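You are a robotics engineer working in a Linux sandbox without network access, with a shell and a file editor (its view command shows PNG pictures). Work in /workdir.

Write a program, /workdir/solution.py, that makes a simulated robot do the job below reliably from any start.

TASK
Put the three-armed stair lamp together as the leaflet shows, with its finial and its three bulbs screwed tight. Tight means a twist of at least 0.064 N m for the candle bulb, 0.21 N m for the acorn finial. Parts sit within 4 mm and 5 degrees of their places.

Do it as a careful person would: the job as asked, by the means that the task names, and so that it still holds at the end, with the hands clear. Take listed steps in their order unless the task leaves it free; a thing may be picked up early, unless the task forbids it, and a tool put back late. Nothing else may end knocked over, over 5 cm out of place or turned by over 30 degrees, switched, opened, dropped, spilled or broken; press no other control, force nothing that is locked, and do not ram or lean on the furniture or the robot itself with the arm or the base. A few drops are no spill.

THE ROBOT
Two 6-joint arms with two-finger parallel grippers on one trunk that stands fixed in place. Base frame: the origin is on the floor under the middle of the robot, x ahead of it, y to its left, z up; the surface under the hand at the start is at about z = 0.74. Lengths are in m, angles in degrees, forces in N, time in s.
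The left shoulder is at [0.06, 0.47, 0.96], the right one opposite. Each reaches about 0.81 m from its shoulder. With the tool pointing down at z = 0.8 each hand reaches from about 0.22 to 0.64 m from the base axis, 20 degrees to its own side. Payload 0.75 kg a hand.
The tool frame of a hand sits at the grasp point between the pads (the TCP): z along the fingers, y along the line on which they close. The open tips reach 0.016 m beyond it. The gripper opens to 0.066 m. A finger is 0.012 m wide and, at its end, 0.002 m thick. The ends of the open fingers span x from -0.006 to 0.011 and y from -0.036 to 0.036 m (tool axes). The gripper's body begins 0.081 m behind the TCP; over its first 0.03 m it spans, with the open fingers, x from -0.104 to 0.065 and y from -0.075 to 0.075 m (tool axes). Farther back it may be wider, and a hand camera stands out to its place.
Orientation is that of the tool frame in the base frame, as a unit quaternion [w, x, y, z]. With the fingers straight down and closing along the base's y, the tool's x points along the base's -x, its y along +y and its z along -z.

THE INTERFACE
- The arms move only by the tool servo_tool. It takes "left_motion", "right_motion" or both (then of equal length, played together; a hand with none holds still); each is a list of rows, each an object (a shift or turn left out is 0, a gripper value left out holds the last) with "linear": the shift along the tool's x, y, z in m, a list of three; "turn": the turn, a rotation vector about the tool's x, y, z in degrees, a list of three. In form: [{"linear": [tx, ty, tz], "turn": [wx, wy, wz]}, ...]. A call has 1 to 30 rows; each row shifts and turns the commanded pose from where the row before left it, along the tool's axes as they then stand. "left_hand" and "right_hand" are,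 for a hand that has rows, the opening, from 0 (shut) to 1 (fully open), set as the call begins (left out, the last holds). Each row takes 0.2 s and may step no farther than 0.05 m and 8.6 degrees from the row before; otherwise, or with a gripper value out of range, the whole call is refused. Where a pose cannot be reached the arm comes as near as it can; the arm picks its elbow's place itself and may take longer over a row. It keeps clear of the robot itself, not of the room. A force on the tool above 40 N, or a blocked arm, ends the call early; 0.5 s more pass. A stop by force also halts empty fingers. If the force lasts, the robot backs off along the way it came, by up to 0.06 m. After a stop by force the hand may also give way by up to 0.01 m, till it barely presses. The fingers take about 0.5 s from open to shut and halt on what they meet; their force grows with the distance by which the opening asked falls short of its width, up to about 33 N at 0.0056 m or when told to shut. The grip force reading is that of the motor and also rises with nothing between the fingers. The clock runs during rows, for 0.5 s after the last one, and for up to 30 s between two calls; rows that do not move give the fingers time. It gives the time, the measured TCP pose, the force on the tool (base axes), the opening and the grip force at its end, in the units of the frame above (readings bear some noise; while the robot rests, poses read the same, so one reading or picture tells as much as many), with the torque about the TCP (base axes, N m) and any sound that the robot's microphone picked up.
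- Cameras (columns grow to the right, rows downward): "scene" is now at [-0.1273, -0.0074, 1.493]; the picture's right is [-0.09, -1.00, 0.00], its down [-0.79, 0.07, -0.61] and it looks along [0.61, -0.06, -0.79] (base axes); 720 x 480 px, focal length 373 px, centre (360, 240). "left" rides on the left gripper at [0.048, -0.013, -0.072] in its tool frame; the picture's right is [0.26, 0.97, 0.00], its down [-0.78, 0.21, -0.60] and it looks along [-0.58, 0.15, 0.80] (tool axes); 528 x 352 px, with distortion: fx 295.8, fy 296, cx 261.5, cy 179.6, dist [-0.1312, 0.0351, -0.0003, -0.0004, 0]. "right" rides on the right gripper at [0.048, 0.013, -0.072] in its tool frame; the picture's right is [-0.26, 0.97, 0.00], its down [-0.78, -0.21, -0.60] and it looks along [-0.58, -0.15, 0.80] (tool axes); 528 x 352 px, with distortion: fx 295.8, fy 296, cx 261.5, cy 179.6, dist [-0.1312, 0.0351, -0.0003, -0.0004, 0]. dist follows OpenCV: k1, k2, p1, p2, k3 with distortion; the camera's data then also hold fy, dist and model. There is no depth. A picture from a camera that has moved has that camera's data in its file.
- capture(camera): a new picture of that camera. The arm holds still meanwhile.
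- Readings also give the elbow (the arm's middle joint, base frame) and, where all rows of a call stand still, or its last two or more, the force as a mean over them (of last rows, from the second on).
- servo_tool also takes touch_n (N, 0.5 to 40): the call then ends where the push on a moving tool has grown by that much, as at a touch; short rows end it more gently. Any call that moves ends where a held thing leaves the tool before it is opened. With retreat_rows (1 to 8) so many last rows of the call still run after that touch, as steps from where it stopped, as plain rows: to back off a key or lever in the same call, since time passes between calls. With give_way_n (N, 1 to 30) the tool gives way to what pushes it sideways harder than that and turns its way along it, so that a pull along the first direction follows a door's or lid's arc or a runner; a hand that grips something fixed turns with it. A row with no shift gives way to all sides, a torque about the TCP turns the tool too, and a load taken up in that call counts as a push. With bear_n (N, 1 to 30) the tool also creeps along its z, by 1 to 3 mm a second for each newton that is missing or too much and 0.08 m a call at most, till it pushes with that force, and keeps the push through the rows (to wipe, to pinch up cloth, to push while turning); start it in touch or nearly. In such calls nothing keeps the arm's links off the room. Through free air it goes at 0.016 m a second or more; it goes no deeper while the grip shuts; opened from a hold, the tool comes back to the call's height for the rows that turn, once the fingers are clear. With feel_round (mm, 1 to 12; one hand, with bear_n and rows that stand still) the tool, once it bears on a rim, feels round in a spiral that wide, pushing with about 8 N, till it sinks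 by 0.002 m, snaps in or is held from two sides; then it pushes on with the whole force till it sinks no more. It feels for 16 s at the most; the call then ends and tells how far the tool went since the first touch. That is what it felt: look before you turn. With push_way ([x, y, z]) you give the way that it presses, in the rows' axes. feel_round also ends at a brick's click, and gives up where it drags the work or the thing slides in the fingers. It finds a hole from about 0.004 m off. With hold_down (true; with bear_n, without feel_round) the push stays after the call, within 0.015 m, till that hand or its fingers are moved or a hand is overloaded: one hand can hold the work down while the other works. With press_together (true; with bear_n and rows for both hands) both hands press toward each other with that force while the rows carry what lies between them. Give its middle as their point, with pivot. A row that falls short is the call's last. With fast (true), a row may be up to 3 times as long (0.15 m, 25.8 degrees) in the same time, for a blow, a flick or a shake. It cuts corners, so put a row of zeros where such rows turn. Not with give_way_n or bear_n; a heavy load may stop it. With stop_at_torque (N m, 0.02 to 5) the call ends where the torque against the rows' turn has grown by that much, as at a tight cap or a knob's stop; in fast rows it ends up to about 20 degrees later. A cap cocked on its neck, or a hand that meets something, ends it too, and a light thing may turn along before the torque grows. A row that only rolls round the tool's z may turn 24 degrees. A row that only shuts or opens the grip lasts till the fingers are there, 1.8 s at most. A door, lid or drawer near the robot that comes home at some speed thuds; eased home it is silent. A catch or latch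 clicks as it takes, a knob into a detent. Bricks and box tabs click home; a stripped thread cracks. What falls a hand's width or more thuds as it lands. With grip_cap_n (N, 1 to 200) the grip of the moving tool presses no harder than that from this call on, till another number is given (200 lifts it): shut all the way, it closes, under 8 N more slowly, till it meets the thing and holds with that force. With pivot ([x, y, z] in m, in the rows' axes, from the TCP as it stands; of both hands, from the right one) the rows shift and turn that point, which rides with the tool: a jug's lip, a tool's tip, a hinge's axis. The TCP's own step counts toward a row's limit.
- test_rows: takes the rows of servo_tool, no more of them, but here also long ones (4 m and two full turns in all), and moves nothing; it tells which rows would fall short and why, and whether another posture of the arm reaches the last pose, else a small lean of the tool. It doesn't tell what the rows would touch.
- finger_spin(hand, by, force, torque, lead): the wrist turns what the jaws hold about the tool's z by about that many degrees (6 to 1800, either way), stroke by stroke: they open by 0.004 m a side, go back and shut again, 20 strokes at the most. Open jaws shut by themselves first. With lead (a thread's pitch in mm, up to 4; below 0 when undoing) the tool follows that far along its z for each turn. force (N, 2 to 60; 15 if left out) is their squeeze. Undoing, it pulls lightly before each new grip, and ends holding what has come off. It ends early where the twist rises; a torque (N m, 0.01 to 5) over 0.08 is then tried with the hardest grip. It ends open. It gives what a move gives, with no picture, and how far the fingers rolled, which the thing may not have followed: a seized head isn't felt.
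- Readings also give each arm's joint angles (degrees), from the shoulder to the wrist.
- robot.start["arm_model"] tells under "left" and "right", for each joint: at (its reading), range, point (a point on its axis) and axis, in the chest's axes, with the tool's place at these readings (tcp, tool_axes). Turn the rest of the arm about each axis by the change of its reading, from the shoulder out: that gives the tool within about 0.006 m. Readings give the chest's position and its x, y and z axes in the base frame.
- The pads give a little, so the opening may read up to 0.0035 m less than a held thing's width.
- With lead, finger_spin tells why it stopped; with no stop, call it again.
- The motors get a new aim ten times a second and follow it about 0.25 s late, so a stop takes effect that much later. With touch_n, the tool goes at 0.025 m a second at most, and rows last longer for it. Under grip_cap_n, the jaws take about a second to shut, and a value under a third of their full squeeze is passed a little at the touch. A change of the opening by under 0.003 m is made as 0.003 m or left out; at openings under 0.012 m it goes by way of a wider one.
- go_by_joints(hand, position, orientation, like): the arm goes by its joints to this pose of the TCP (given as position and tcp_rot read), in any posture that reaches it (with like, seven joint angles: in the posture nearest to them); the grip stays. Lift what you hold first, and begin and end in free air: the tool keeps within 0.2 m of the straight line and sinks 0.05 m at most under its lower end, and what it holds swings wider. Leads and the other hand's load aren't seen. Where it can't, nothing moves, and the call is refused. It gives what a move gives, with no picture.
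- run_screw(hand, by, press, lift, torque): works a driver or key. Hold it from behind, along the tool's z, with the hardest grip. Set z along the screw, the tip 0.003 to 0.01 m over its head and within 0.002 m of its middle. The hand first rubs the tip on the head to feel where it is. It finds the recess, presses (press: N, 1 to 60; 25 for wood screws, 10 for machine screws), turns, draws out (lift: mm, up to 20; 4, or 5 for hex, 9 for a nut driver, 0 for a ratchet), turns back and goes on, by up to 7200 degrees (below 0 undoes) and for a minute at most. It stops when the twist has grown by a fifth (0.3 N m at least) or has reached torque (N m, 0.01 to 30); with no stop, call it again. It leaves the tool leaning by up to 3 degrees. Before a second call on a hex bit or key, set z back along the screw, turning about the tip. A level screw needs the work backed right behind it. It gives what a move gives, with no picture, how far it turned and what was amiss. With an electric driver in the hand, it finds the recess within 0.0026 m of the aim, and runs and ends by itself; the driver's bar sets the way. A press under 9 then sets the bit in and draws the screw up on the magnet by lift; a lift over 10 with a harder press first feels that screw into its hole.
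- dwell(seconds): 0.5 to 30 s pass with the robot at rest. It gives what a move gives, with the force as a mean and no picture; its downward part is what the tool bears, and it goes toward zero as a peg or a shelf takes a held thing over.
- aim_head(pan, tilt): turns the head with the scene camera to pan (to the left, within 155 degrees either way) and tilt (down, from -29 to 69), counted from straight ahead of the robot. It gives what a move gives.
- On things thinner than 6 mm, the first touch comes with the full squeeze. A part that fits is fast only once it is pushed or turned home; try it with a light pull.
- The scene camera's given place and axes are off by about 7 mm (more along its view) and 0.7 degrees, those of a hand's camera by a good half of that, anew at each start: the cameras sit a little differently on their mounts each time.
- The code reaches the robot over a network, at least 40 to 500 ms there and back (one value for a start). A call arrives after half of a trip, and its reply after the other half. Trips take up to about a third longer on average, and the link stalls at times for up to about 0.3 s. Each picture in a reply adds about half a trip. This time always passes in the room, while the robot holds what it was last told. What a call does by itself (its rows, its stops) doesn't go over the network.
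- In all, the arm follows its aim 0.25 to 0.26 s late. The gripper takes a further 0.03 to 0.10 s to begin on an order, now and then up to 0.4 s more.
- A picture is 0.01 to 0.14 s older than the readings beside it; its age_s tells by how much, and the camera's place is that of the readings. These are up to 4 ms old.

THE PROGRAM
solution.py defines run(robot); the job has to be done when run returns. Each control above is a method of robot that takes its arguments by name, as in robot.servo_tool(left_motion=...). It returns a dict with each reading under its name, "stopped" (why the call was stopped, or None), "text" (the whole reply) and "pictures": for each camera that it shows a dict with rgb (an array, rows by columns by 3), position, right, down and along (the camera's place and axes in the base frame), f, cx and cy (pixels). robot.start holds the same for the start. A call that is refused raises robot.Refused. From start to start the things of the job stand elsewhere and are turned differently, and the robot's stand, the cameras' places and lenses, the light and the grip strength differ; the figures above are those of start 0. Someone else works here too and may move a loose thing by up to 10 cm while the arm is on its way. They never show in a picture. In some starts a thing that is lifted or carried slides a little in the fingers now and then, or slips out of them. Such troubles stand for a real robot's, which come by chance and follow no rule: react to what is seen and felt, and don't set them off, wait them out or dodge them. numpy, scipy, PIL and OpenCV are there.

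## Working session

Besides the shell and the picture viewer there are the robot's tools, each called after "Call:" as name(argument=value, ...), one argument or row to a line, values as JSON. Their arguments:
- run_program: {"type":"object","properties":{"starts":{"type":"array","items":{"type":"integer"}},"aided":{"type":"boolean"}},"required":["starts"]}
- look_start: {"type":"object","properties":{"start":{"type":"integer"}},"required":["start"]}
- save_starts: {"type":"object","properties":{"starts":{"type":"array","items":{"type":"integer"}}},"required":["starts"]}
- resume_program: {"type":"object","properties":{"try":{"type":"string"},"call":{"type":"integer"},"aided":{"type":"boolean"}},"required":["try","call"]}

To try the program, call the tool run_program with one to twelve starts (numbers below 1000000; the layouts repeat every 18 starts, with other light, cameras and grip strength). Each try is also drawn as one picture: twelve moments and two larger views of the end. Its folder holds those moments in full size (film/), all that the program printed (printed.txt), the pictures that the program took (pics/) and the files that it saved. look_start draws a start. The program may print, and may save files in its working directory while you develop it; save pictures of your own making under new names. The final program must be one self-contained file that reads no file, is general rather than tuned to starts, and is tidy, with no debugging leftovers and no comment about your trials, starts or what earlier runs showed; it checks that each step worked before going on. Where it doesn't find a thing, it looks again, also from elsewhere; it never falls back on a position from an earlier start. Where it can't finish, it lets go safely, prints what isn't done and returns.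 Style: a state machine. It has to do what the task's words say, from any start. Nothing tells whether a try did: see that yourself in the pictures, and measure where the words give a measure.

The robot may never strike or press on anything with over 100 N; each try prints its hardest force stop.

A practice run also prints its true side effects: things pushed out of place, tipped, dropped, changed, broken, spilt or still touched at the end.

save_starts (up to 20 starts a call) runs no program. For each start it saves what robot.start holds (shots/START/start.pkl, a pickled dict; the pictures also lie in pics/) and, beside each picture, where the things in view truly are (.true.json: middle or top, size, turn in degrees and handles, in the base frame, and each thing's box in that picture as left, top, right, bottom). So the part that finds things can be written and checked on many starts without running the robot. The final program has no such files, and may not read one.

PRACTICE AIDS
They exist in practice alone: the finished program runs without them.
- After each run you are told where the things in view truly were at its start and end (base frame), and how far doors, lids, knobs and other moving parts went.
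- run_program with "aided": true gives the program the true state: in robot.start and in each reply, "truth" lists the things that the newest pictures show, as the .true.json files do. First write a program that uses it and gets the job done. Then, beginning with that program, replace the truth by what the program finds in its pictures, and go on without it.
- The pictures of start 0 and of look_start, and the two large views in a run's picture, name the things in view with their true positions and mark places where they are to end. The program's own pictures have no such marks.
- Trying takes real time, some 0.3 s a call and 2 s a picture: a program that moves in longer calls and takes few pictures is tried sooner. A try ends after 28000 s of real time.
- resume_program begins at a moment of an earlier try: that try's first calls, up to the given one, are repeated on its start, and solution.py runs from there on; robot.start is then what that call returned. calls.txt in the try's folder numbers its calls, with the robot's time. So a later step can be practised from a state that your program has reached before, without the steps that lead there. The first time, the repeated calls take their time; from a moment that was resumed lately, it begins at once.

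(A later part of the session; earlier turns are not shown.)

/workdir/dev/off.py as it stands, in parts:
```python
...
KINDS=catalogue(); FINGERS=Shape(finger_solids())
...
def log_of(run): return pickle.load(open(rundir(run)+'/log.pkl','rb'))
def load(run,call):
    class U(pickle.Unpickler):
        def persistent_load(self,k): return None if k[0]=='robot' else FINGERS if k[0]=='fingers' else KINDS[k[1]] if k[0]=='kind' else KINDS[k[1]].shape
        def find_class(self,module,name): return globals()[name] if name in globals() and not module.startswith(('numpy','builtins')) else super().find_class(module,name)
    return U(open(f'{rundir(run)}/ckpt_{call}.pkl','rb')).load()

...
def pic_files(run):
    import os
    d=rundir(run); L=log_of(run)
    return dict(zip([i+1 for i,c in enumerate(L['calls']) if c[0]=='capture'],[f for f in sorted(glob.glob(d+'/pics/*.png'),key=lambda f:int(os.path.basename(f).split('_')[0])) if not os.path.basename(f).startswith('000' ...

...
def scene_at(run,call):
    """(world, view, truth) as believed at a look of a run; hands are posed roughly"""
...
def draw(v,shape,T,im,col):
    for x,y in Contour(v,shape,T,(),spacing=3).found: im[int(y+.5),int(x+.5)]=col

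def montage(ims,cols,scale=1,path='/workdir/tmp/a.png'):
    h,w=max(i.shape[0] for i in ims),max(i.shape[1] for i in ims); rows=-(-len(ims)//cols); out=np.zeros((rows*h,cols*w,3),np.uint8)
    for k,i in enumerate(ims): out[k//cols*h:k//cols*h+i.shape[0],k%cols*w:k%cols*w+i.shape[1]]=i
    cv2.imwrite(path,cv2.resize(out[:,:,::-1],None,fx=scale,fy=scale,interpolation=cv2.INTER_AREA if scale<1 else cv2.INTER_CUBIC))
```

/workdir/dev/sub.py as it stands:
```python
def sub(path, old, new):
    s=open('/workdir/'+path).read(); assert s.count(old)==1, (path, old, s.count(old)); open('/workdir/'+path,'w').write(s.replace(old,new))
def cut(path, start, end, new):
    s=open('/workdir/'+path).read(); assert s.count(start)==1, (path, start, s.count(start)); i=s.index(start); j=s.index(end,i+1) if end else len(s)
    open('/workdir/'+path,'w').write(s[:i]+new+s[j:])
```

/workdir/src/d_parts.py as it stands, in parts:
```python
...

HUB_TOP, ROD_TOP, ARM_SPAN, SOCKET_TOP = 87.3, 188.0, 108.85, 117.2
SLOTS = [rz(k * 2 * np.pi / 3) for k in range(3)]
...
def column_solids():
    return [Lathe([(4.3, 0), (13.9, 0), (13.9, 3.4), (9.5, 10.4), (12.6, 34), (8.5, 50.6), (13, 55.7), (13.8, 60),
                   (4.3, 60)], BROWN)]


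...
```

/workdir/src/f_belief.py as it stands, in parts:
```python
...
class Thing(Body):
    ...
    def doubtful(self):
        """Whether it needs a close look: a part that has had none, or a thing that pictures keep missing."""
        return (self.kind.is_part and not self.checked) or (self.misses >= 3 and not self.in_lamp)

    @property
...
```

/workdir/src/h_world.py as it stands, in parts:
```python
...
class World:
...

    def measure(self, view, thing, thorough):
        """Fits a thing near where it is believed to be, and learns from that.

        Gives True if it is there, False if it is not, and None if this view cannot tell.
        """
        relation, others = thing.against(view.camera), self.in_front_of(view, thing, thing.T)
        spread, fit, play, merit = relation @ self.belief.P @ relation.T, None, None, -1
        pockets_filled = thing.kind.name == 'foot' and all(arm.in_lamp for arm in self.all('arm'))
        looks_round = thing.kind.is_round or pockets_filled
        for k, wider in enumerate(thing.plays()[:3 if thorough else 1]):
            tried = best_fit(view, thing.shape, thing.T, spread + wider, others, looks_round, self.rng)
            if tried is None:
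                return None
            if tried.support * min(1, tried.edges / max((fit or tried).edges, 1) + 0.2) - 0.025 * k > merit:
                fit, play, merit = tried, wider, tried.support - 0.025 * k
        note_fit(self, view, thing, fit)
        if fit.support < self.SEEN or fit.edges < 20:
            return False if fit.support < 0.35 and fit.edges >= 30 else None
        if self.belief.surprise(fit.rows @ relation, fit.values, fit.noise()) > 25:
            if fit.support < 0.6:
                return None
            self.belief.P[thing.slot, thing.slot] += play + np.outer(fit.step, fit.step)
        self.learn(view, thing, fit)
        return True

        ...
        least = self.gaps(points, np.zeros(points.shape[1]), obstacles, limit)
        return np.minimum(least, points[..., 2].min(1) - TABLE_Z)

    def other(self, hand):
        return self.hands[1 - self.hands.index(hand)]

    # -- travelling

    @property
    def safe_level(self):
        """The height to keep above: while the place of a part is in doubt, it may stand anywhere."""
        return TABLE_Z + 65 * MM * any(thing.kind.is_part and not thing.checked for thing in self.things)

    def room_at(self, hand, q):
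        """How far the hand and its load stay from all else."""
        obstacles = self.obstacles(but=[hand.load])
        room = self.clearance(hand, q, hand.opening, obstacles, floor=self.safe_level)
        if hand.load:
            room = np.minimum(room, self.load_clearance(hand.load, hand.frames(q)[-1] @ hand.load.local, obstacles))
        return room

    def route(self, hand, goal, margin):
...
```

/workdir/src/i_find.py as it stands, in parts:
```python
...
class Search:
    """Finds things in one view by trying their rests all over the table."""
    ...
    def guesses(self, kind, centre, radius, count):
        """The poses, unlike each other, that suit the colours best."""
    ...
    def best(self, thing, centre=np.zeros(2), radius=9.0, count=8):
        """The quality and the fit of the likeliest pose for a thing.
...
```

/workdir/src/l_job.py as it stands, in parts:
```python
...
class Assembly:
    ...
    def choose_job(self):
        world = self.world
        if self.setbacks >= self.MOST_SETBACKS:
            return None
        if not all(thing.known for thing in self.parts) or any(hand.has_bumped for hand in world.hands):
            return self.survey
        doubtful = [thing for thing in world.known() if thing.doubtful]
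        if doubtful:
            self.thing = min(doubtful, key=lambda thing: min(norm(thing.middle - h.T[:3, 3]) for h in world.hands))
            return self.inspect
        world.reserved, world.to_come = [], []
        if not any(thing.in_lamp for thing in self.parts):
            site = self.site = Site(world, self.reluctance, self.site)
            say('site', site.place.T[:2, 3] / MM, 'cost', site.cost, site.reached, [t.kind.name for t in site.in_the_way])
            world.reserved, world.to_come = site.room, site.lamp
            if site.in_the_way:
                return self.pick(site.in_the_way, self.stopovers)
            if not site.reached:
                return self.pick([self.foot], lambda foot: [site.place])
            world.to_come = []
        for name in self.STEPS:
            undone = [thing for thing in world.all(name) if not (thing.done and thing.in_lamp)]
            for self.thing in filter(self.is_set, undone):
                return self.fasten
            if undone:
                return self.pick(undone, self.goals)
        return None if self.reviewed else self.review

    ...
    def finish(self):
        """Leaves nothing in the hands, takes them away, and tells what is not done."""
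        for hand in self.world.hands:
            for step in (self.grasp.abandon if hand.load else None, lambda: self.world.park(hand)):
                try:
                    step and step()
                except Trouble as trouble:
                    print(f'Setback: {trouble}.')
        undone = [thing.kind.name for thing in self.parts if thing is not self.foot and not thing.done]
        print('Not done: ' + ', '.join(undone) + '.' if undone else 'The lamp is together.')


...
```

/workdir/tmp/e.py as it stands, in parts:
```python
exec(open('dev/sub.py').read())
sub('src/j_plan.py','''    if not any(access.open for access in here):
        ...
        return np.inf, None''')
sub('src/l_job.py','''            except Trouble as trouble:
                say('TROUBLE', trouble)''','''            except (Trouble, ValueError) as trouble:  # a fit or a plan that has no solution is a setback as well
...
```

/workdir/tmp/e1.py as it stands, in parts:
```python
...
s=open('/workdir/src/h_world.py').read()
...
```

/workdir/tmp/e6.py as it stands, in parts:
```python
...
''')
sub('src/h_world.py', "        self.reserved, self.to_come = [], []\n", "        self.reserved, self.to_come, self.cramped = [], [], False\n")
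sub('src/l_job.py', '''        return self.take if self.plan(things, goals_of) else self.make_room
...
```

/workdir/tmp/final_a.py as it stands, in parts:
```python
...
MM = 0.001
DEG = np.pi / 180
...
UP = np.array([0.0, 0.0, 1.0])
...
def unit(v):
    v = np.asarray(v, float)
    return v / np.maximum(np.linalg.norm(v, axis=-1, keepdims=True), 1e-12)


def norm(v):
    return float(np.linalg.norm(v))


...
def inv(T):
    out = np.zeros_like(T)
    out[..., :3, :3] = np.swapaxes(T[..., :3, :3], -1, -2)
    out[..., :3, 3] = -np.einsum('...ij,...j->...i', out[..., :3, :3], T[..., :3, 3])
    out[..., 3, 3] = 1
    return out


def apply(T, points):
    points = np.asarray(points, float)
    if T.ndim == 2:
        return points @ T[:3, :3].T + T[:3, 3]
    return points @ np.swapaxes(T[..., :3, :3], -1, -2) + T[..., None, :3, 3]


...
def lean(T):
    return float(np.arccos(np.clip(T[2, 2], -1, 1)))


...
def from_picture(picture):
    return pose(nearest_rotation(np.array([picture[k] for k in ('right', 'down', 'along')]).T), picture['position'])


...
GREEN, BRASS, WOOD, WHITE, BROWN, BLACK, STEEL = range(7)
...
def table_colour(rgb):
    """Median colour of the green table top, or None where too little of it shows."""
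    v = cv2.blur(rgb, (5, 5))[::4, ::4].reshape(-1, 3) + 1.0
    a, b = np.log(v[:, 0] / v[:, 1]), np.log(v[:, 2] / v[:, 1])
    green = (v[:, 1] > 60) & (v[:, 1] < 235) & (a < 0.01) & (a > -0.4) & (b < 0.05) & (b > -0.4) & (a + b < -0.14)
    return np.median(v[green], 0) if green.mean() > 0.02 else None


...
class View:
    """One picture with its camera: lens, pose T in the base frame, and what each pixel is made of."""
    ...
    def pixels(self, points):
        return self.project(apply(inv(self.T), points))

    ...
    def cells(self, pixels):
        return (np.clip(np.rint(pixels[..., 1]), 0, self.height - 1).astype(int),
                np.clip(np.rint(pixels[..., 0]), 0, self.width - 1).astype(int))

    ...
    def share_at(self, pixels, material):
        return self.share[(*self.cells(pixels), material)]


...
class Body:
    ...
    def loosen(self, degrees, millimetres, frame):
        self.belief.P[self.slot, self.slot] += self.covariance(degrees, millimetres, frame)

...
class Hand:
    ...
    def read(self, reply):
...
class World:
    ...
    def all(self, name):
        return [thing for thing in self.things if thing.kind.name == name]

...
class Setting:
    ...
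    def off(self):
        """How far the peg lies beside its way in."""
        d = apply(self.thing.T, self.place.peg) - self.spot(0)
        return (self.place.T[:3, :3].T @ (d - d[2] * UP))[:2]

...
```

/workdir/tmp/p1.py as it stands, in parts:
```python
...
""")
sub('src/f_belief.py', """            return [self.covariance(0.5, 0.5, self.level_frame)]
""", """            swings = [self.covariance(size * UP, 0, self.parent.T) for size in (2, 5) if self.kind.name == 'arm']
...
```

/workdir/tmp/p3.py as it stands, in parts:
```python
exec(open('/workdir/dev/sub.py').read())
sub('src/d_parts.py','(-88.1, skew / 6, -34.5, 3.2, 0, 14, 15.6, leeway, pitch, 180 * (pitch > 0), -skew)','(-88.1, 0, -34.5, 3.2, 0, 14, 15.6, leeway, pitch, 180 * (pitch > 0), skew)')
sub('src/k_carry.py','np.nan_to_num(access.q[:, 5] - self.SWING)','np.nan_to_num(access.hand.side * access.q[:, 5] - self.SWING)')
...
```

```bash
cd /workdir && cat > dev/brown2.py <<'EOF'
import sys
exec(open('/workdir/dev/off.py').read())
rows=[]
for d in sorted(glob.glob('/workdir/runs/'+sys.argv[1])):
    run=d.split('/')[-1]; L=log_of(run); files=pic_files(run)
    for n in [n for n in L['notes'] if n[0]=='look']:
        names={name:(i,T,o) for i,name,T,o in n[4]}
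        if 'finial' not in names or not names['finial'][2] or np.random.rand()>0.35: continue
        p=dict(L['calls'][n[1]-1][2]['pictures'][n[2]]); p['rgb']=cv2.imread(files[n[1]])[:,:,::-1]
        c=table_colour(p['rgb']); v=View(p,n[3],np.array([137.,150,124]) if c is None else c)
        px=v.pixels(apply(names['finial'][1],KINDS['finial'].probes))
        rows.append((float(v.share_at(px,BROWN).mean()),run,n[1],n[2],round(names['finial'][1][2,3],3)))
rows.sort(reverse=True); print(len(rows)); print(*rows[:12],sep='\n')
EOF
timeout 560 python3 dev/brown2.py '03[478]_start*' 2>&1 | cut -c1-170
```

```text
2691
(0.9994707703590393, '034_start115', 926, 'right', np.float64(0.916))
(0.9993722438812256, '034_start118', 794, 'left', np.float64(0.916))
(0.9993647933006287, '034_start119', 1229, 'right', np.float64(0.915))
(0.9991713166236877, '037_start141', 1034, 'left', np.float64(0.915))
(0.9987924098968506, '034_start124', 388, 'left', np.float64(0.753))
(0.9987332820892334, '034_start124', 378, 'left', np.float64(0.753))
(0.998569130897522, '038_start147', 898, 'right', np.float64(0.915))
(0.9983357787132263, '037_start132', 793, 'left', np.float64(0.916))
(0.9977102875709534, '034_start123', 1058, 'left', np.float64(0.916))
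(0.997650146484375, '037_start139', 858, 'right', np.float64(0.915))
(0.9974154829978943, '037_start132', 795, 'left', np.float64(0.916))
(0.9967071413993835, '037_start141', 1029, 'left', np.float64(0.915))
```

```bash
cd /workdir && sed -n 110,345p src/j_plan.py
```

```text
    """Grasps drawn back from the thing: along the fingers, or from a block toward its top."""
    drawn = grasps.copy()
    drawn[..., :3, 3] += distance * np.where(on_block(grasps)[..., None], UP, -grasps[..., :3, 2])
    return drawn


def blindness(hand, tools, point):
    """For each pose of the tool, a cost that grows as a point nears the border of the hand's pictures."""
    seen = apply(inv(tools @ hand.camera.local), point[None])[:, 0]
    outward = (np.abs(seen[:, :2]) / np.maximum(seen[:, 2:], 1 * MM) / (0.95, 0.62)).max(1)
    return 6 * np.clip((outward - 0.55) / 0.4, 0, 1.5) ** 2


class Access:
    """The cost, for one hand, of each grasp of a thing at a place, with the posture that it takes.

    The grasps are the tool's poses in the thing's frame: those of its kind, or others with the row of the kind's
    grasp from which they stem.
    """

    def __init__(self, world, hand, thing, place, obstacles, grasps=None, row=None):
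        kind, held = thing.kind, grasps is not None
        grasps = grasps if held else kind.grasps
        rows = np.full(len(grasps), row) if held else np.arange(len(grasps))
        self.hand, self.place, self.frame = hand, place, upright_frame(thing, place.T)
        self.tools, width, wide = self.frame @ grasps, kind.width[rows], kind.opening[rows]
        last, extra = self.frame, np.where(kind.leeway[rows] < 8 * MM, 1.5, 0)
        if place.gate:
            extra += blindness(hand, shift(z=place.gate + 8 * MM) @ self.tools, apply(place.T, place.mouth))
        if place.gate and kind.name == 'column':
            extra += 12 * (np.abs(kind.pitch[rows] + 34 * DEG) < 20 * DEG)  # seen from its end, its tilt does not show
        if place.peg.any():
            extra += np.where(on_block(grasps), 0, np.inf)
        stages = [(shift(z=place.clear_height) @ self.tools, width)]
        if place.snug:
            stages.append((self.frame @ place.tipped @ grasps, width))
            last = moved(last, (HALF_IN + 3 * MM) * UP)
        stages[:0] = [(last @ grasps, wide), (last @ backed(grasps, STANDOFF), wide)]
        q = hand.postures(np.stack([poses for poses, _ in stages]))
        cost = np.where(np.abs(q - q[0]).max((0, 3)) < 45 * DEG, strain(q, held).max(0), np.inf)
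        branch, each = np.argmin(cost, 1), np.arange(len(grasps))
        q, self.cost = q[:, each, branch], cost[each, branch]
        self.q = q[0]
        slant = np.arccos(np.clip(-self.tools[:, 2, 2], -1, 1))
        self.cost += np.where(slant < 80 * DEG, (slant / (55 * DEG)) ** 2 + extra, np.inf)
        for stage, (_, openings) in enumerate(stages):
            for opening in np.unique(openings):
                live = np.flatnonzero(np.isfinite(self.cost) & (openings == opening))
                if not len(live):
                    continue
                room = world.clearance(hand, q[stage, live], opening, obstacles, 12 * MM, others=False)
                fits = room > (-0.5 if held else 1) * MM
                self.cost[live] += np.where(fits, ((12 * MM - room) / (8 * MM)) ** 2, np.inf)
                if stage == 0 and not held:
                    balls, itself = gripper_balls(opening), [(thing.shape, np.eye(4))]
                    room = world.gaps(apply(grasps[live], balls[:, :3]), balls[:, 3], itself, 5 * MM)
                    self.cost[live[room < 2 * MM]] = np.inf
        self.cost += world.rng.uniform(0, min(thing.troubles, 3), len(grasps))
        self.best = int(np.argmin(self.cost))
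        self.open = np.isfinite(self.cost[self.best])


class Move:
    """One hand's way to take a thing from one place to another."""

    def __init__(self, kind, source, target):
        self.hand, self.source, self.target = source.hand, source, target
        putting = np.repeat(target.cost.reshape(-1, YAWS).min(1), YAWS) if kind.is_round else target.cost[kind.squared]
        self.grasp = int(np.argmin(source.cost + putting))
        self.cost = source.cost[self.grasp] + putting[self.grasp]


def easiest(world, thing, place, obstacles):
    """The access of the hand that takes a thing at a place more easily."""
    return min((Access(world, hand, thing, place, obstacles) for hand in world.hands), key=lambda a: a.cost[a.best])


def free_spots(world, radius, obstacles, wishes):
    """For each wished place, a nearby one on the table with room for a thing of this radius and a hand."""
    grid = np.mgrid[0.24:0.68:0.015, -0.62:0.62:0.015].reshape(2, -1).T
    grid = grid[world.on_table(grid) > radius + 20 * MM]
    column = np.stack([np.c_[grid, np.full(len(grid), TABLE_Z + z)] for z in (0.01, 0.04, 0.08, 0.14)], 1)
    room = world.gaps(column, radius + np.array([0, 0, 0.01, 0.03]), obstacles, 45 * MM)
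    spots = []
    for wish in wishes:
        cost = np.linalg.norm(grid - wish, axis=1) - 3 * room + np.where(room < 12 * MM, np.inf, 0)
        if len(cost) and np.isfinite(cost.min()):
            spot = grid[np.argmin(cost)]
            spots += [spot] if all(norm(spot - other) > 0.04 for other in spots) else []
    return spots


def stopovers(world, thing, rests=None):
    """Places where a thing can be put down and taken anew, in one of its stable rests unless others are given.

    On a cramped table, narrow places count too, at a higher cost.
    """
    kind, places, obstacles = thing.kind, [], world.obstacles(but=[thing]) + world.reserved
    wishes = [(0.3, 0), (0.45, 0)] + [(x, side * y) for side in (1, -1)
                                      for x, y in ((0.3, 0.2), (0.48, 0.16), (0.32, 0.38), (0.5, 0.4))]
    ample = free_spots(world, thing.shape.radius, obstacles, wishes)
    narrow = free_spots(world, 0.6 * thing.shape.radius, obstacles, wishes + [(0.3, -0.1), (0.3, 0.1), (0.51, 0)])
    narrow = [spot for spot in narrow if world.cramped and all(norm(spot - other) > 30 * MM for other in ample)]
    for spot, price in [(spot, 0) for spot in ample] + [(spot, 4) for spot in narrow]:
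        for rest in rests or kind.stable_rests():
            lying = lean(rest) > 1 * DEG
            for yaw in [0] if kind.is_round and not lying else np.arange(8) * np.pi / 4:
                T = shift(*spot, TABLE_Z) @ rz(yaw) @ rest
                if not price or world.load_clearance(thing, moved(T, 10 * MM * UP)[None], obstacles)[0] > 9 * MM:
                    places.append(Place(T, cost=price + 2.0 * lying + 6 * norm(spot - (0.38, 0))))
    for place in free_places(world, thing) if kind.name == 'bulb' else ():
        rest = [(shape, T) for shape, T in obstacles if shape is not place.parent.shape]
        if not place.in_lamp and world.load_clearance(thing, place.T[None], rest)[0] > 3 * MM:
            place.cost = 1.0
            places.append(place)
    return places


def first_move(world, thing, goals):
    """The cost of the cheapest chain of moves that brings a thing to one of the goals, and its first move.

    A thing is not put down where what is still to come would bar the way to it.
    """
    regrasp = 7.0
    obstacles = world.obstacles(but=[thing])

    def accesses(place, to_come=world.to_come * (thing.kind.name != 'foot')):
        return [Access(world, hand, thing, place, obstacles + to_come) for hand in world.hands]

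    def cheapest(sources, ends):
        """From the accesses of one place to any of (accesses, cost of the rest)."""
        options = [(Move(thing.kind, source, target), rest) for targets, rest in ends
                   for source, target in zip(sources, targets) if source.open and target.open]
        return min(((move.cost + rest, move) for move, rest in options), key=lambda o: o[0], default=(np.inf, None))

    here = accesses(thing.place, [])
    if not goals or not any(access.open for access in here):
        return np.inf, None
    ends = [(accesses(goal), goal.cost) for goal in goals]
    if thing.kind.name == 'arm' and world.to_come:
        by_block = on_block(thing.kind.grasps)
        ends = [(end, cost + min(2 * regrasp, *(access.cost[by_block].min() for access in end))) for end, cost in ends]
    cost, move = cheapest(here, ends)
    if cost > regrasp + 1 + min(goal.cost for goal in goals):
        stops = [accesses(place) for place in stopovers(world, thing)]
        reach = ends
        for _ in range(2):
            reach = [(stop, regrasp + stop[0].place.cost + cheapest(stop, reach)[0]) for stop in stops]
            reach = ends + sorted((end for end in reach if np.isfinite(end[1])), key=lambda end: end[1])[:40]
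            cost, move = cheapest(here, reach)
            if cost < 2 * regrasp + 2:
                break
    return cost, move


def blockers(world, thing):
    """A spot that has to be free for a thing's sake, and the loose parts that are in the way there.

    They keep the hands from the thing or, if it can be taken, lie where it could pass from hand to hand.
    """
    loose = [other for other in world.known(but=[thing]) if other.is_loose]
    fixed = world.obstacles(but=[thing, *loose])
    if easiest(world, thing, thing.place, world.obstacles(but=[thing])).open:
        for spot in free_spots(world, thing.shape.radius, fixed + world.reserved, [(0.33, 0)]):
            return spot, [other for other in loose
                          if norm(other.middle[:2] - spot) < thing.shape.radius + other.shape.radius + 60 * MM]
    access = easiest(world, thing, thing.place, fixed)
    costs = [Access(world, access.hand, thing, thing.place, [(other.shape, other.T)]).cost for other in loose]
    return thing.middle[:2], [other for other, cost in zip(loose, costs) if access.open and np.isinf(cost[access.best])]


# ---------------------------------------------------------------- choosing where the lamp stands

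FOOT_RADIUS, LAMP_RADIUS = 70 * MM, 136 * MM


class Site:
    """The best spot for the foot: one where the blocks and all screwed parts are in easy reach, over the table.

    The more reluctance, the more it takes to have the foot moved; a former choice is kept unless it is much worse.
    """

    def __init__(self, world, reluctance, former=None):
        foot = world.all('foot')[0]
        here, upright = foot.T[:2, 3], rz(heading(foot.T[:3, 0]))
        grid = np.mgrid[0.32:0.56:0.01, -0.24:0.245:0.01].reshape(2, -1).T
        grid = grid[(world.on_table(grid) > FOOT_RADIUS + 10 * MM) & (np.linalg.norm(grid - here, axis=1) > 15 * MM)]
        spots = np.vstack([here, grid])
        way = np.linalg.norm(spots - here, axis=1)
        cost = 8 * way + reluctance * (way > 0)

        def postures_at(hand, tools):
            return hand.postures(np.array([shift(*spot, TABLE_Z) for spot in spots])[:, None] @ tools)

        sockets = [apply(upright @ T, (ARM_SPAN * MM, 0, 0.18)) for T in SLOTS]
        above = np.array([moved(TOOL_DOWN, point) for point in sockets + [0.235 * UP]])
        elbows = np.nan_to_num([postures_at(hand, above)[..., 0, 2] for hand in world.hands]).max(0)
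        cost += np.where(elbows > 30 * DEG, (np.maximum(55 * DEG - elbows, 0) / (14 * DEG)) ** 2, 99).sum(1)
        arms = np.mean([arm.middle for arm in world.all('arm')], 0)
        hand = min(world.hands, key=lambda hand: norm(arms - shoulder(hand.side)))
        grasps = world.kinds['arm'].grasps[on_block(world.kinds['arm'].grasps)][[3, 5]]
        for place in lamp_places('arm', None):
            stages = [postures_at(hand, upright @ place.local @ T @ grasps) for T in (shift(z=0.065), place.tipped)]
            cost += np.minimum(strain(np.array(stages)).max(0).min(2), 20).mean(1)
        for hand in world.hands:
            farthest = np.max([np.linalg.norm(spots + s[:2] - shoulder(hand.side)[:2], axis=1) for s in sockets], 0)
            cost += 25 * np.clip(farthest - 0.64, 0, 0.12)
        cost += 100 * np.maximum(25 * MM - np.min([world.on_table(spots + s[:2]) for s in sockets], 0), 0)
        track = here + np.linspace(0, 1, 12)[:, None, None] * (spots - here)
        blocking = {}
        for thing in world.known(but=[foot]):
            outline = apply(thing.T, thing.shape.skin[:150])[:, :2]
            apart = np.linalg.norm(track[..., None, :] - outline, axis=3).min(2)
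            passing = (apart[1:].min(0) < np.minimum(FOOT_RADIUS + 12 * MM, apart[0] - 1 * MM)) & (way > 0)
            if thing.kind.is_part:
                blocking[thing] = passing | (apart[-1] < LAMP_RADIUS + (35 if thing.kind.name == 'shade' else 15) * MM)
                cost += 2.5 * blocking[thing]
            else:
                room = apart[-1] - (LAMP_RADIUS if thing.kind.name == 'leaflet' else FOOT_RADIUS + 10 * MM)
                cost += 99 * (passing | (room < 0)) + 30 * np.maximum(0.09 - room, 0)
        if former:
            cost -= 3 * (np.linalg.norm(spots - former.place.T[:2, 3], axis=1) < 5 * MM)
        best = np.argmin(cost)
        self.cost, self.reached = cost[best], best == 0
        self.place = Place(shift(*spots[best], TABLE_Z) @ upright)
        self.room = [(world.free_room, self.place.T)] + [(foot.shape, shift(*spot, TABLE_Z)) for spot in track[:, best]]
        self.lamp = [(foot.shape, self.place.T)]
        for name in ('arm', 'cover', 'column', 'finial'):
            self.lamp += [(world.kinds[name].shape, self.place.T @ place.local) for place in lamp_places(name, None)]
        self.lamp += [(world.kinds['bulb'].shape, T @ lamp_places('bulb', None)[0].local) for _, T in self.lamp[1:4]]
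        lasting = world.obstacles(but=[foot, *blocking]) + self.lamp
        self.in_the_way = [thing for thing, blocks in blocking.items()
                           if blocks[best] or not easiest(world, thing, thing.place, lasting).open]
```

```bash
cd /workdir && rm -f tmp/a.png && cat > dev/brown3.py <<'EOF'
import sys
exec(open('/workdir/dev/off.py').read())
ims=[]
for run,call in [('034_start115',926),('034_start118',794),('034_start119',1229),('037_start141',1034),('034_start124',388),('038_start147',898),('038_start144',484),('038_start147',383)]:
    L=log_of(run); files=pic_files(run); n=next(n for n in L['notes'] if n[0]=='look' and n[1]==call)
    names={name:(i,T,o) for i,name,T,o in n[4]}
    p=dict(L['calls'][n[1]-1][2]['pictures'][n[2]]); p['rgb']=cv2.imread(files[n[1]])[:,:,::-1]
    c=table_colour(p['rgb']); v=View(p,n[3],np.array([137.,150,124]) if c is None else c)
    im=v.rgb.copy(); draw(v,KINDS['finial'].shape,names['finial'][1],im,(255,0,0)); ims.append(im)
    px=v.pixels(apply(names['finial'][1],KINDS['finial'].probes)); pc=v.pixels(apply(names['column'][1],KINDS['column'].probes))
    print(run,call,c,np.median(v.rgb[v.cells(px)],0),np.median(v.rgb[v.cells(pc)],0))
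montage(ims,4,0.8)
EOF
python3 dev/brown3.py
```

```text
034_start115 926 [128. 141. 117.] [44. 15.  4.] [44. 15.  4.]
034_start118 794 [113. 117.  92.] [39. 10.  0.] [39. 10.  0.]
034_start119 1229 [107. 115.  89.] [22.  9.  4.] [22.  9.  4.]
037_start141 1034 [125. 135. 110.] [40. 16.  5.] [39.5 16.   3. ]
034_start124 388 [109. 113.  90.] [40. 16.  6.] [40. 16.  6.]
038_start147 898 [124. 131. 102.] [21.  7.  3.] [42. 18.  3.]
038_start144 484 [135. 147. 121.] [48. 44. 40.] [64.  29.5  8. ]
038_start147 383 [148. 162. 134.] [126.  96.  34.] [68.  35.  15.5]
```

View /workdir/tmp/a.png

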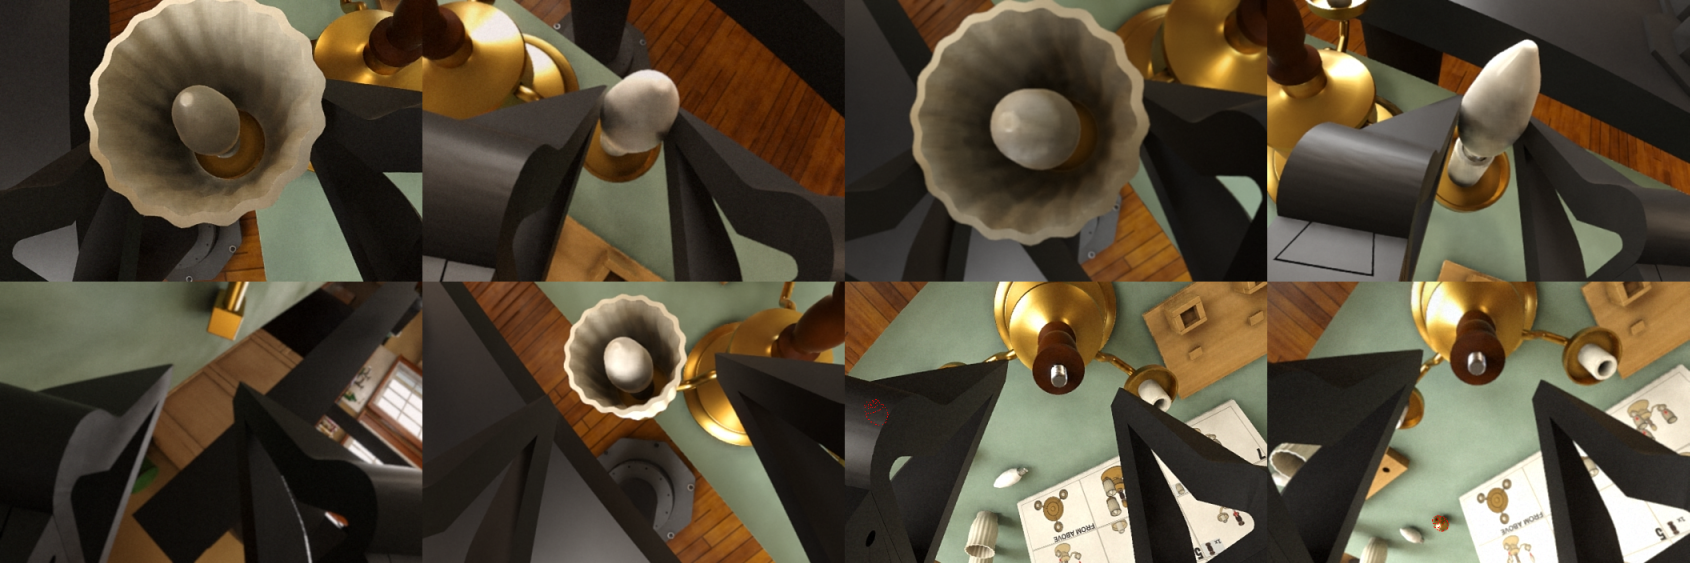

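```bash
cd /workdir && sed -i "s/not names\['finial'\]\[2\] or np.random.rand()>0.35/names['finial'][2] is not True/" dev/brown2.py && timeout 560 python3 dev/brown2.py '03[478]_start*' 2>&1 | cut -c1-170
```

```text
2138
(0.6521548628807068, '037_start137', 545, 'right', np.float64(0.924))
(0.6478862762451172, '037_start137', 528, 'right', np.float64(0.93))
(0.6421534419059753, '037_start137', 531, 'right', np.float64(0.952))
(0.6343491077423096, '037_start137', 520, 'right', np.float64(0.943))
(0.629610002040863, '037_start137', 511, 'right', np.float64(0.937))
(0.6259989142417908, '037_start137', 517, 'right', np.float64(0.928))
(0.6242286562919617, '037_start137', 509, 'right', np.float64(0.95))
(0.6211537718772888, '037_start137', 515, 'right', np.float64(0.928))
(0.6177908182144165, '037_start135', 768, 'right', np.float64(0.916))
(0.616983950138092, '037_start137', 543, 'right', np.float64(0.924))
(0.6076790690422058, '034_start119', 709, 'right', np.float64(0.938))
(0.6050182580947876, '037_start137', 541, 'right', np.float64(0.928))
```

```bash
cd /workdir && rm -f tmp/a.png && sed -i "s/^for run,call in .*/for run,call in [('037_start137',545),('037_start137',511),('037_start135',768),('034_start119',709)]:/" dev/brown3.py && python3 dev/brown3.py
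```

```text
037_start137 545 None [41. 21.  3.] [55.  25.   8.5]
037_start137 511 None [47.5 25.   5. ] [61.  26.5  8. ]
037_start135 768 [154. 169. 143.] [81.  41.   6.5] [56.  26.5  8. ]
034_start119 709 [ 89. 101.  82.] [30.5 17.   3. ] [42. 19.  6.]
```

View /workdir/tmp/a.png

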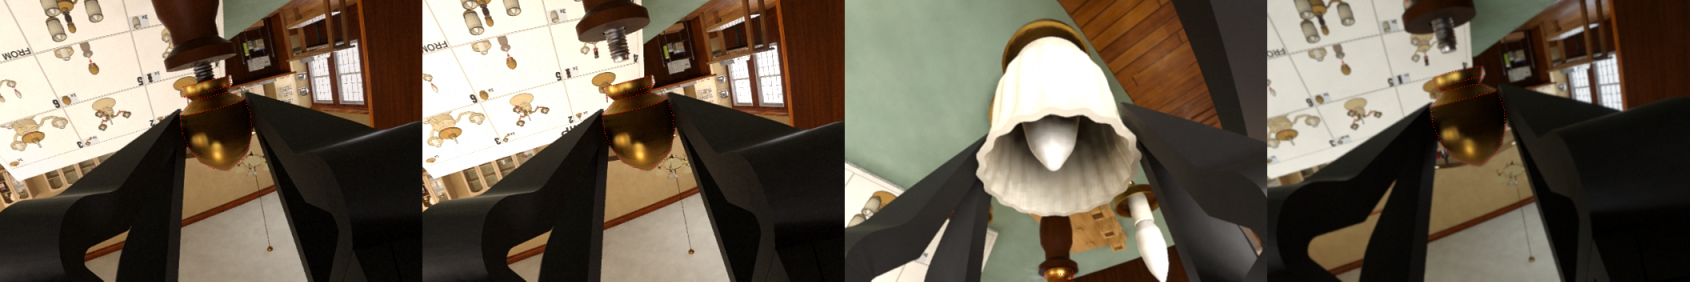

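```bash
cd /workdir && cat > dev/miss.py <<'EOF'
import sys, collections
exec(open('/workdir/dev/off.py').read())
tot=collections.Counter(); worst=collections.defaultdict(list)
for d in sorted(glob.glob('/workdir/runs/'+sys.argv[1])):
    run=d.split('/')[-1]; L=log_of(run); m=collections.Counter(); mx=collections.Counter(); low=9
    for n in [n for n in L['notes'] if n[0]=='look']:
        th={name:T for i,name,T,o in n[4]}
        foot=th.get('foot')
        for i,name,T,o in n[4]:
            if foot is None or name not in('column','cover','finial','arm','bulb','shade'): continue
            r=norm(T[:2,3]-foot[:2,3])
            inl = r<0.006 and T[2,3]<{'column':.86,'cover':.832,'finial':.917}[name] if name in('column','cover','finial') else abs(r-.109)<.005 and {'arm':.853,'bulb':.84,'shade':.824}[name]<T[2,3]<{'arm':.86,'bulb':.846,'shade':.831}[name]
            if not inl: continue
            if o is True: m[i]=0; tot[name,'seen']+=1
            elif o is False: m[i]+=1; tot[name,'miss']+=1; mx[name]=max(mx[name],m[i])
            if name=='finial' and o is True and 'column' in th: low=min(low,norm(apply(T,KINDS['finial'].shape.centre)-apply(th['column'],0.06*UP)))
    for k in ('column','cover','finial','arm','bulb','shade'): worst[k].append(mx[k])
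    worst['low'].append(round(low*1000))
print(sorted(tot.items()))
for k,v in worst.items(): print(k,v)
EOF
timeout 560 python3 dev/miss.py '03[478]_start*' 2>&1 | cut -c1-400
```

```text
[(('arm', 'miss'), 39), (('arm', 'seen'), 7968), (('bulb', 'miss'), 61), (('bulb', 'seen'), 1509), (('column', 'miss'), 11), (('column', 'seen'), 1945), (('cover', 'miss'), 5), (('cover', 'seen'), 2598), (('finial', 'miss'), 1), (('finial', 'seen'), 622), (('shade', 'seen'), 856)]
column [1, 0, 0, 0, 0, 0, 0, 0, 0, 0, 0, 0, 0, 0, 1, 0, 0, 0, 0, 0, 0, 0, 0, 5, 0, 0, 0, 0, 0, 0, 1, 1, 0, 0, 0, 0]
cover [0, 0, 0, 2, 0, 0, 0, 0, 0, 0, 0, 0, 0, 0, 0, 0, 0, 0, 0, 0, 0, 0, 0, 3, 0, 0, 0, 0, 0, 0, 0, 0, 0, 0, 0, 0]
finial [0, 0, 0, 0, 1, 0, 0, 0, 0, 0, 0, 0, 0, 0, 0, 0, 0, 0, 0, 0, 0, 0, 0, 0, 0, 0, 0, 0, 0, 0, 0, 0, 0, 0, 0, 0]
arm [1, 1, 1, 0, 1, 0, 0, 2, 0, 0, 1, 2, 0, 2, 1, 0, 0, 0, 0, 0, 4, 0, 1, 7, 0, 0, 0, 1, 3, 0, 1, 1, 0, 0, 0, 0]
bulb [1, 2, 0, 1, 1, 0, 0, 0, 1, 0, 1, 0, 0, 0, 0, 1, 1, 2, 5, 1, 0, 1, 2, 11, 0, 3, 0, 0, 2, 1, 0, 0, 0, 0, 1, 1]
shade [0, 0, 0, 0, 0, 0, 0, 0, 0, 0, 0, 0, 0, 0, 0, 0, 0, 0, 0, 0, 0, 0, 0, 0, 0, 0, 0, 0, 0, 0, 0, 0, 0, 0, 0, 0]
low [18, 17, 18, 18, 17, 17, 17, 17, 17, 9000, 18, 9000, 18, 17, 18, 18, 18, 17, 18, 18, 17, 18, 17, 18, 18, 18, 18, 18, 17, 18, 18, 17, 18, 18, 18, 18]
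```

```bash
cd /workdir && cat dev/sheet.py | head -30; ls runs/039_start211 | head; ls runs/039_start211/pics | sed -n 1,4p; grep -n capture runs/039_start211/calls.txt | awk -F: '$1>=486 && $1<=590' | cut -c1-90 | head -30
```

```text
# sheet.py RUN t0 t1 [cols] [scale] [step]: the program's pictures between two robot times -> tmp/a.png
import sys,glob,os,cv2,numpy as np
d=glob.glob(f'/workdir/runs/*{sys.argv[1]}')[-1]; t0,t1=map(float,sys.argv[2:4]); cols=int(sys.argv[4]); sc=float(sys.argv[5]); step=int(sys.argv[6]) if len(sys.argv)>6 else 1
caps=[(int(w[0]),float(w[1])) for w in map(str.split,open(d+'/calls.txt')) if w[3]=='capture']
files=[f for f in sorted(glob.glob(d+'/pics/*.png'),key=lambda f:int(os.path.basename(f).split('_')[0])) if not os.path.basename(f).startswith('000')]
ims=[]
for (c,t),f in list(zip(caps,files)):
    if t0<=t<=t1:
        im=cv2.resize(cv2.imread(f),(int(528*sc),int(352*sc)),interpolation=cv2.INTER_AREA); cv2.putText(im,f'{c} {t:.0f}s {os.path.basename(f).split("_")[1][0]}',(2,13),0,0.45,(0,255,255),1); ims.append(im)
ims=ims[::step]; h,w=ims[0].shape[:2]; out=np.zeros((-(-len(ims)//cols)*h,cols*w,3),np.uint8)
for k,i in enumerate(ims): out[k//cols*h:k//cols*h+h,k%cols*w:k%cols*w+w]=i
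cv2.imwrite('/workdir/tmp/a.png',out); print(len(ims))
calls.txt
film
film.png
pics
printed.txt
solution.py
000_left.json
000_left.png
000_right.json
000_right.png
487:487 914.8 s capture
489:489 918.1 s capture
494:494 925.7 s capture
504:504 942.7 s capture
508:508 949.5 s capture
514:514 960.0 s capture
518:518 969.8 s capture
526:526 989.7 s capture
531:531 998.8 s capture
533:533 1002.4 s capture
535:535 1005.8 s capture
541:541 1017.5 s capture
545:545 1023.8 s capture
548:548 1028.9 s capture
550:550 1031.9 s capture
554:554 1039.9 s capture
558:558 1046.6 s capture
560:560 1049.1 s capture
570:570 1064.3 s capture
572:572 1072.3 s capture
574:574 1075.2 s capture
579:579 1083.3 s capture
586:586 1094.7 s capture
589:589 1100.2 s capture
```

```bash
cd /workdir && cat > dev/endon.py <<'EOF'
import json,os
exec(open('/workdir/dev/off.py').read())
d='/workdir/runs/039_start211'
caps=[int(w[0]) for w in map(str.split,open(d+'/calls.txt')) if w[3]=='capture']
files=dict(zip(caps,[f for f in sorted(glob.glob(d+'/pics/*.png'),key=lambda f:int(os.path.basename(f).split('_')[0])) if not os.path.basename(f).startswith('000')]))
w,v0,_=scene_at('038_start144',484)
for t in w.things: t.known=False
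fin=w.all('finial')[0]
def view(call):
    f=files[call]; p=json.load(open(f[:-4]+'.json')); p['rgb']=cv2.imread(f)[:,:,::-1]
    c=table_colour(p['rgb']); v=View(p,from_picture(p),np.array([137.,150,124]) if c is None else c)
    v.camera=w.hands['right' in f].camera; v.camera.local=inv(v.camera.parent.T)@v.T; w.belief.P*=0; v.camera.loosen(0.5,4,v.T); return v
spots={489:(123,127),494:(135,92),504:(115,85),518:(137,122),526:(122,125),541:(119,91),545:(127,124),548:(126,97),550:(134,116),554:(124,153)}
ims=[]
for call in spots:
    v=view(call); s=Search(w,v)
    q,fit=s.best(fin)
    c=apply(fit.T,fin.shape.centre); res=[]
    for T in s.guesses(fin.kind,c,0.03,5):
        qq,f=s.fit(fin,T)
        if f is None or f.edges<12: continue
        sight=unit(apply(f.T,fin.shape.centre)-v.T[:3,3]); ct=f.contour
        res.append((round(qq,2),round(f.support,2),int(lean(T)/DEG),int(lean(f.T)/DEG),int(np.arccos(f.T[:3,2]@sight)/DEG),int(ct.rim.sum()),int((~ct.rim).sum())))
    print(call,np.round(c,3),sorted(res,reverse=True))
    im=v.rgb.copy(); draw(v,fin.shape,fit.T,im,(255,0,0)); x,y=v.pixels(c[None])[0].astype(int); ims.append(cv2.getRectSubPix(im,(130,130),(float(x),float(y))))
montage(ims,5,2)
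EOF
rm -f tmp/a.png; python3 dev/endon.py
```

```text
489 [0.37 0.08 0.75] [(np.float64(0.7), 0.51, 89, 80, 130, 52, 8), (np.float64(0.69), 0.48, 122, 124, 20, 49, 49), (np.float64(0.66), 0.41, 122, 127, 47, 55, 35), (np.float64(0.65), 0.44, 0, 19, 141, 45, 2), (np.float64(0.61), 0.43, 0, 13, 133, 49, 6)]
494 [0.53 0.02 0.75] [(np.float64(0.96), 0.9, 122, 123, 30, 89, 63), (np.float64(0.94), 0.91, 122, 123, 30, 94, 62), (np.float64(0.91), 0.78, 0, 15, 142, 74, 10), (np.float64(0.8), 0.63, 89, 78, 126, 82, 13), (np.float64(0.61), 0.41, 122, 135, 27, 94, 69)]
504 [0.53 0.03 0.76] [(np.float64(0.94), 0.88, 122, 123, 66, 84, 69), (np.float64(0.83), 0.7, 0, 9, 161, 71, 0), (np.float64(0.74), 0.57, 122, 137, 31, 101, 61), (np.float64(0.7), 0.47, 89, 90, 79, 82, 61), (np.float64(0.63), 0.43, 122, 131, 41, 101, 56)]
518 [0.53 0.02 0.76] [(np.float64(0.98), 0.89, 122, 122, 41, 101, 61), (np.float64(0.92), 0.89, 122, 122, 41, 101, 58), (np.float64(0.82), 0.67, 0, 9, 158, 69, 0), (np.float64(0.77), 0.55, 89, 95, 68, 94, 60), (np.float64(0.76), 0.59, 89, 65, 129, 91, 15)]
526 [0.39 0.07 0.76] [(np.float64(0.68), 0.48, 0, 10, 133, 55, 6), (np.float64(0.68), 0.46, 0, 4, 130, 56, 8), (np.float64(0.65), 0.43, 0, 3, 133, 60, 8), (np.float64(0.64), 0.39, 89, 88, 100, 63, 21), (np.float64(0.59), 0.38, 0, 2, 129, 63, 9)]
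541 [0.41 0.09 0.76] [(np.float64(0.56), 0.42, 0, 3, 114, 78, 22), (np.float64(0.56), 0.27, 122, 117, 13, 74, 74), (np.float64(0.55), 0.4, 0, 8, 115, 77, 18), (np.float64(0.53), 0.26, 89, 87, 36, 99, 61), (np.float64(0.52), 0.4, 0, 14, 115, 85, 17)]
545 [0.51 0.26 0.76] [(np.float64(0.69), 0.49, 89, 93, 97, 35, 7), (np.float64(0.68), 0.45, 122, 124, 38, 30, 23), (np.float64(0.63), 0.49, 0, 11, 125, 36, 1), (np.float64(0.62), 0.69, 0, 4, 111, 31, 6), (np.float64(0.62), 0.42, 122, 121, 13, 16, 35)]
548 [0.42 0.1  0.76] [(np.float64(0.61), 0.54, 0, 5, 119, 71, 16), (np.float64(0.61), 0.52, 0, 4, 119, 65, 14), (np.float64(0.56), 0.57, 89, 102, 142, 50, 6), (np.float64(0.51), 0.37, 122, 115, 18, 72, 59), (np.float64(0.48), 0.4, 89, 70, 43, 77, 48)]
550 [0.51 0.   0.76] [(np.float64(0.98), 0.94, 89, 79, 154, 72, 0), (np.float64(0.87), 0.86, 0, 31, 155, 76, 0), (np.float64(0.76), 0.58, 122, 115, 14, 104, 78), (np.float64(0.74), 0.56, 122, 135, 14, 104, 78), (np.float64(0.66), 0.48, 89, 102, 24, 103, 75)]
554 [0.57 0.04 0.76] [(np.float64(0.68), 0.49, 0, 10, 127, 88, 13), (np.float64(0.67), 0.46, 0, 4, 118, 82, 14), (np.float64(0.62), 0.45, 0, 2, 121, 80, 14), (np.float64(0.62), 0.41, 0, 8, 127, 80, 15), (np.float64(0.62), 0.38, 0, 12, 119, 78, 10)]
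```

View /workdir/tmp/a.png

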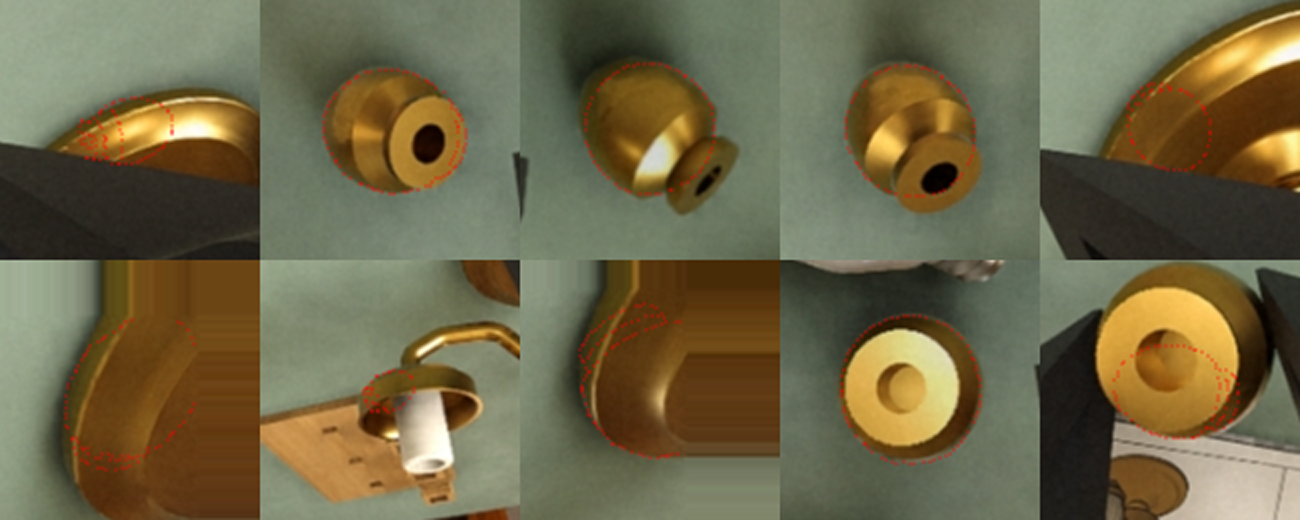

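```bash
cd /workdir && cp -r src src_bak_ctx18 && python3 - <<'EOF'
exec(open('dev/sub.py').read())
sub('src/h_world.py', """            return False if fit.support < 0.35 and fit.edges >= 30 else None
""", """            return False if fit.support < 0.35 and fit.edges >= 30 else None
        if thing.kind.name == 'finial' and self.in_column(apply(fit.T, thing.shape.centre)):
            return False
""")
sub('src/h_world.py', """    def measure(self, view, thing, thorough):
""", """    def in_column(self, middle):
        \"\"\"Whether a finial with this middle would stick in the column's top, whose outline is much like its own.\"\"\"
        tops = [apply(column.T, COLUMN_HEIGHT * MM * UP) for column in self.all('column') if column.known]
        return any(norm(middle - top) < 13 * MM for top in tops)

    def measure(self, view, thing, thorough):
""")
sub('src/d_parts.py', "HUB_TOP, ROD_TOP, ARM_SPAN, SOCKET_TOP = 87.3, 188.0, 108.85, 117.2", "HUB_TOP, ROD_TOP, ARM_SPAN, SOCKET_TOP, COLUMN_HEIGHT = 87.3, 188.0, 108.85, 117.2, 60.0")
sub('src/d_parts.py', """(8.5, 50.6), (13, 55.7), (13.8, 60),
                   (4.3, 60)], BROWN)]""", """(8.5, 50.6), (13, 55.7),
                   (13.8, COLUMN_HEIGHT), (4.3, COLUMN_HEIGHT)], BROWN)]""")
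sub('src/f_belief.py', """        \"\"\"Whether it needs a close look: a part that has had none, or a thing that pictures keep missing.\"\"\"
        return (self.kind.is_part and not self.checked) or (self.misses >= 3 and not self.in_lamp)
""", """        \"\"\"Whether it needs a close look: a part that has had none, or a thing in the open that is often missed.\"\"\"
        in_the_open = not self.in_lamp or self.kind.name == 'column'
        return (self.kind.is_part and not self.checked) or (self.misses >= 3 and in_the_open)
""")
sub('src/l_job.py', "if thing is not self.foot and not thing.done]", "if thing is not self.foot and not thing.is_fitted]")
sub('src/l_job.py', "if not (thing.done and thing.in_lamp)]", "if not thing.is_fitted]")
sub('src/f_belief.py', """    @property
    def is_loose(self):""", """    @property
    def is_fitted(self):
        return self.done and self.in_lamp

    @property
    def is_loose(self):""")
EOF
cat runs/039_start205/printed.txt; grep -n -i "refus\|stopp" runs/039_start205/calls.txt | head; sed -n 1,3p runs/039_start205/calls.txt; grep -n "dwell" runs/039_start205/calls.txt
```

```text
Setback: no room to set the shade in as it is held.
Setback: no free way for the right hand.
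Setback: no free way for the right hand.
Setback: no free way for the right hand.
Setback: no free way for the right hand.
Setback: no free way for the right hand.
The lamp is together.
1 3.8 s go_by_joints
2 5.8 s go_by_joints
3 7.4 s aim_head
859:859 1745.6 s dwell
860:860 1749.5 s dwell
861:861 1754.1 s dwell
862:862 1760.3 s dwell
863:863 1765.2 s dwell
864:864 1770.1 s dwell
```

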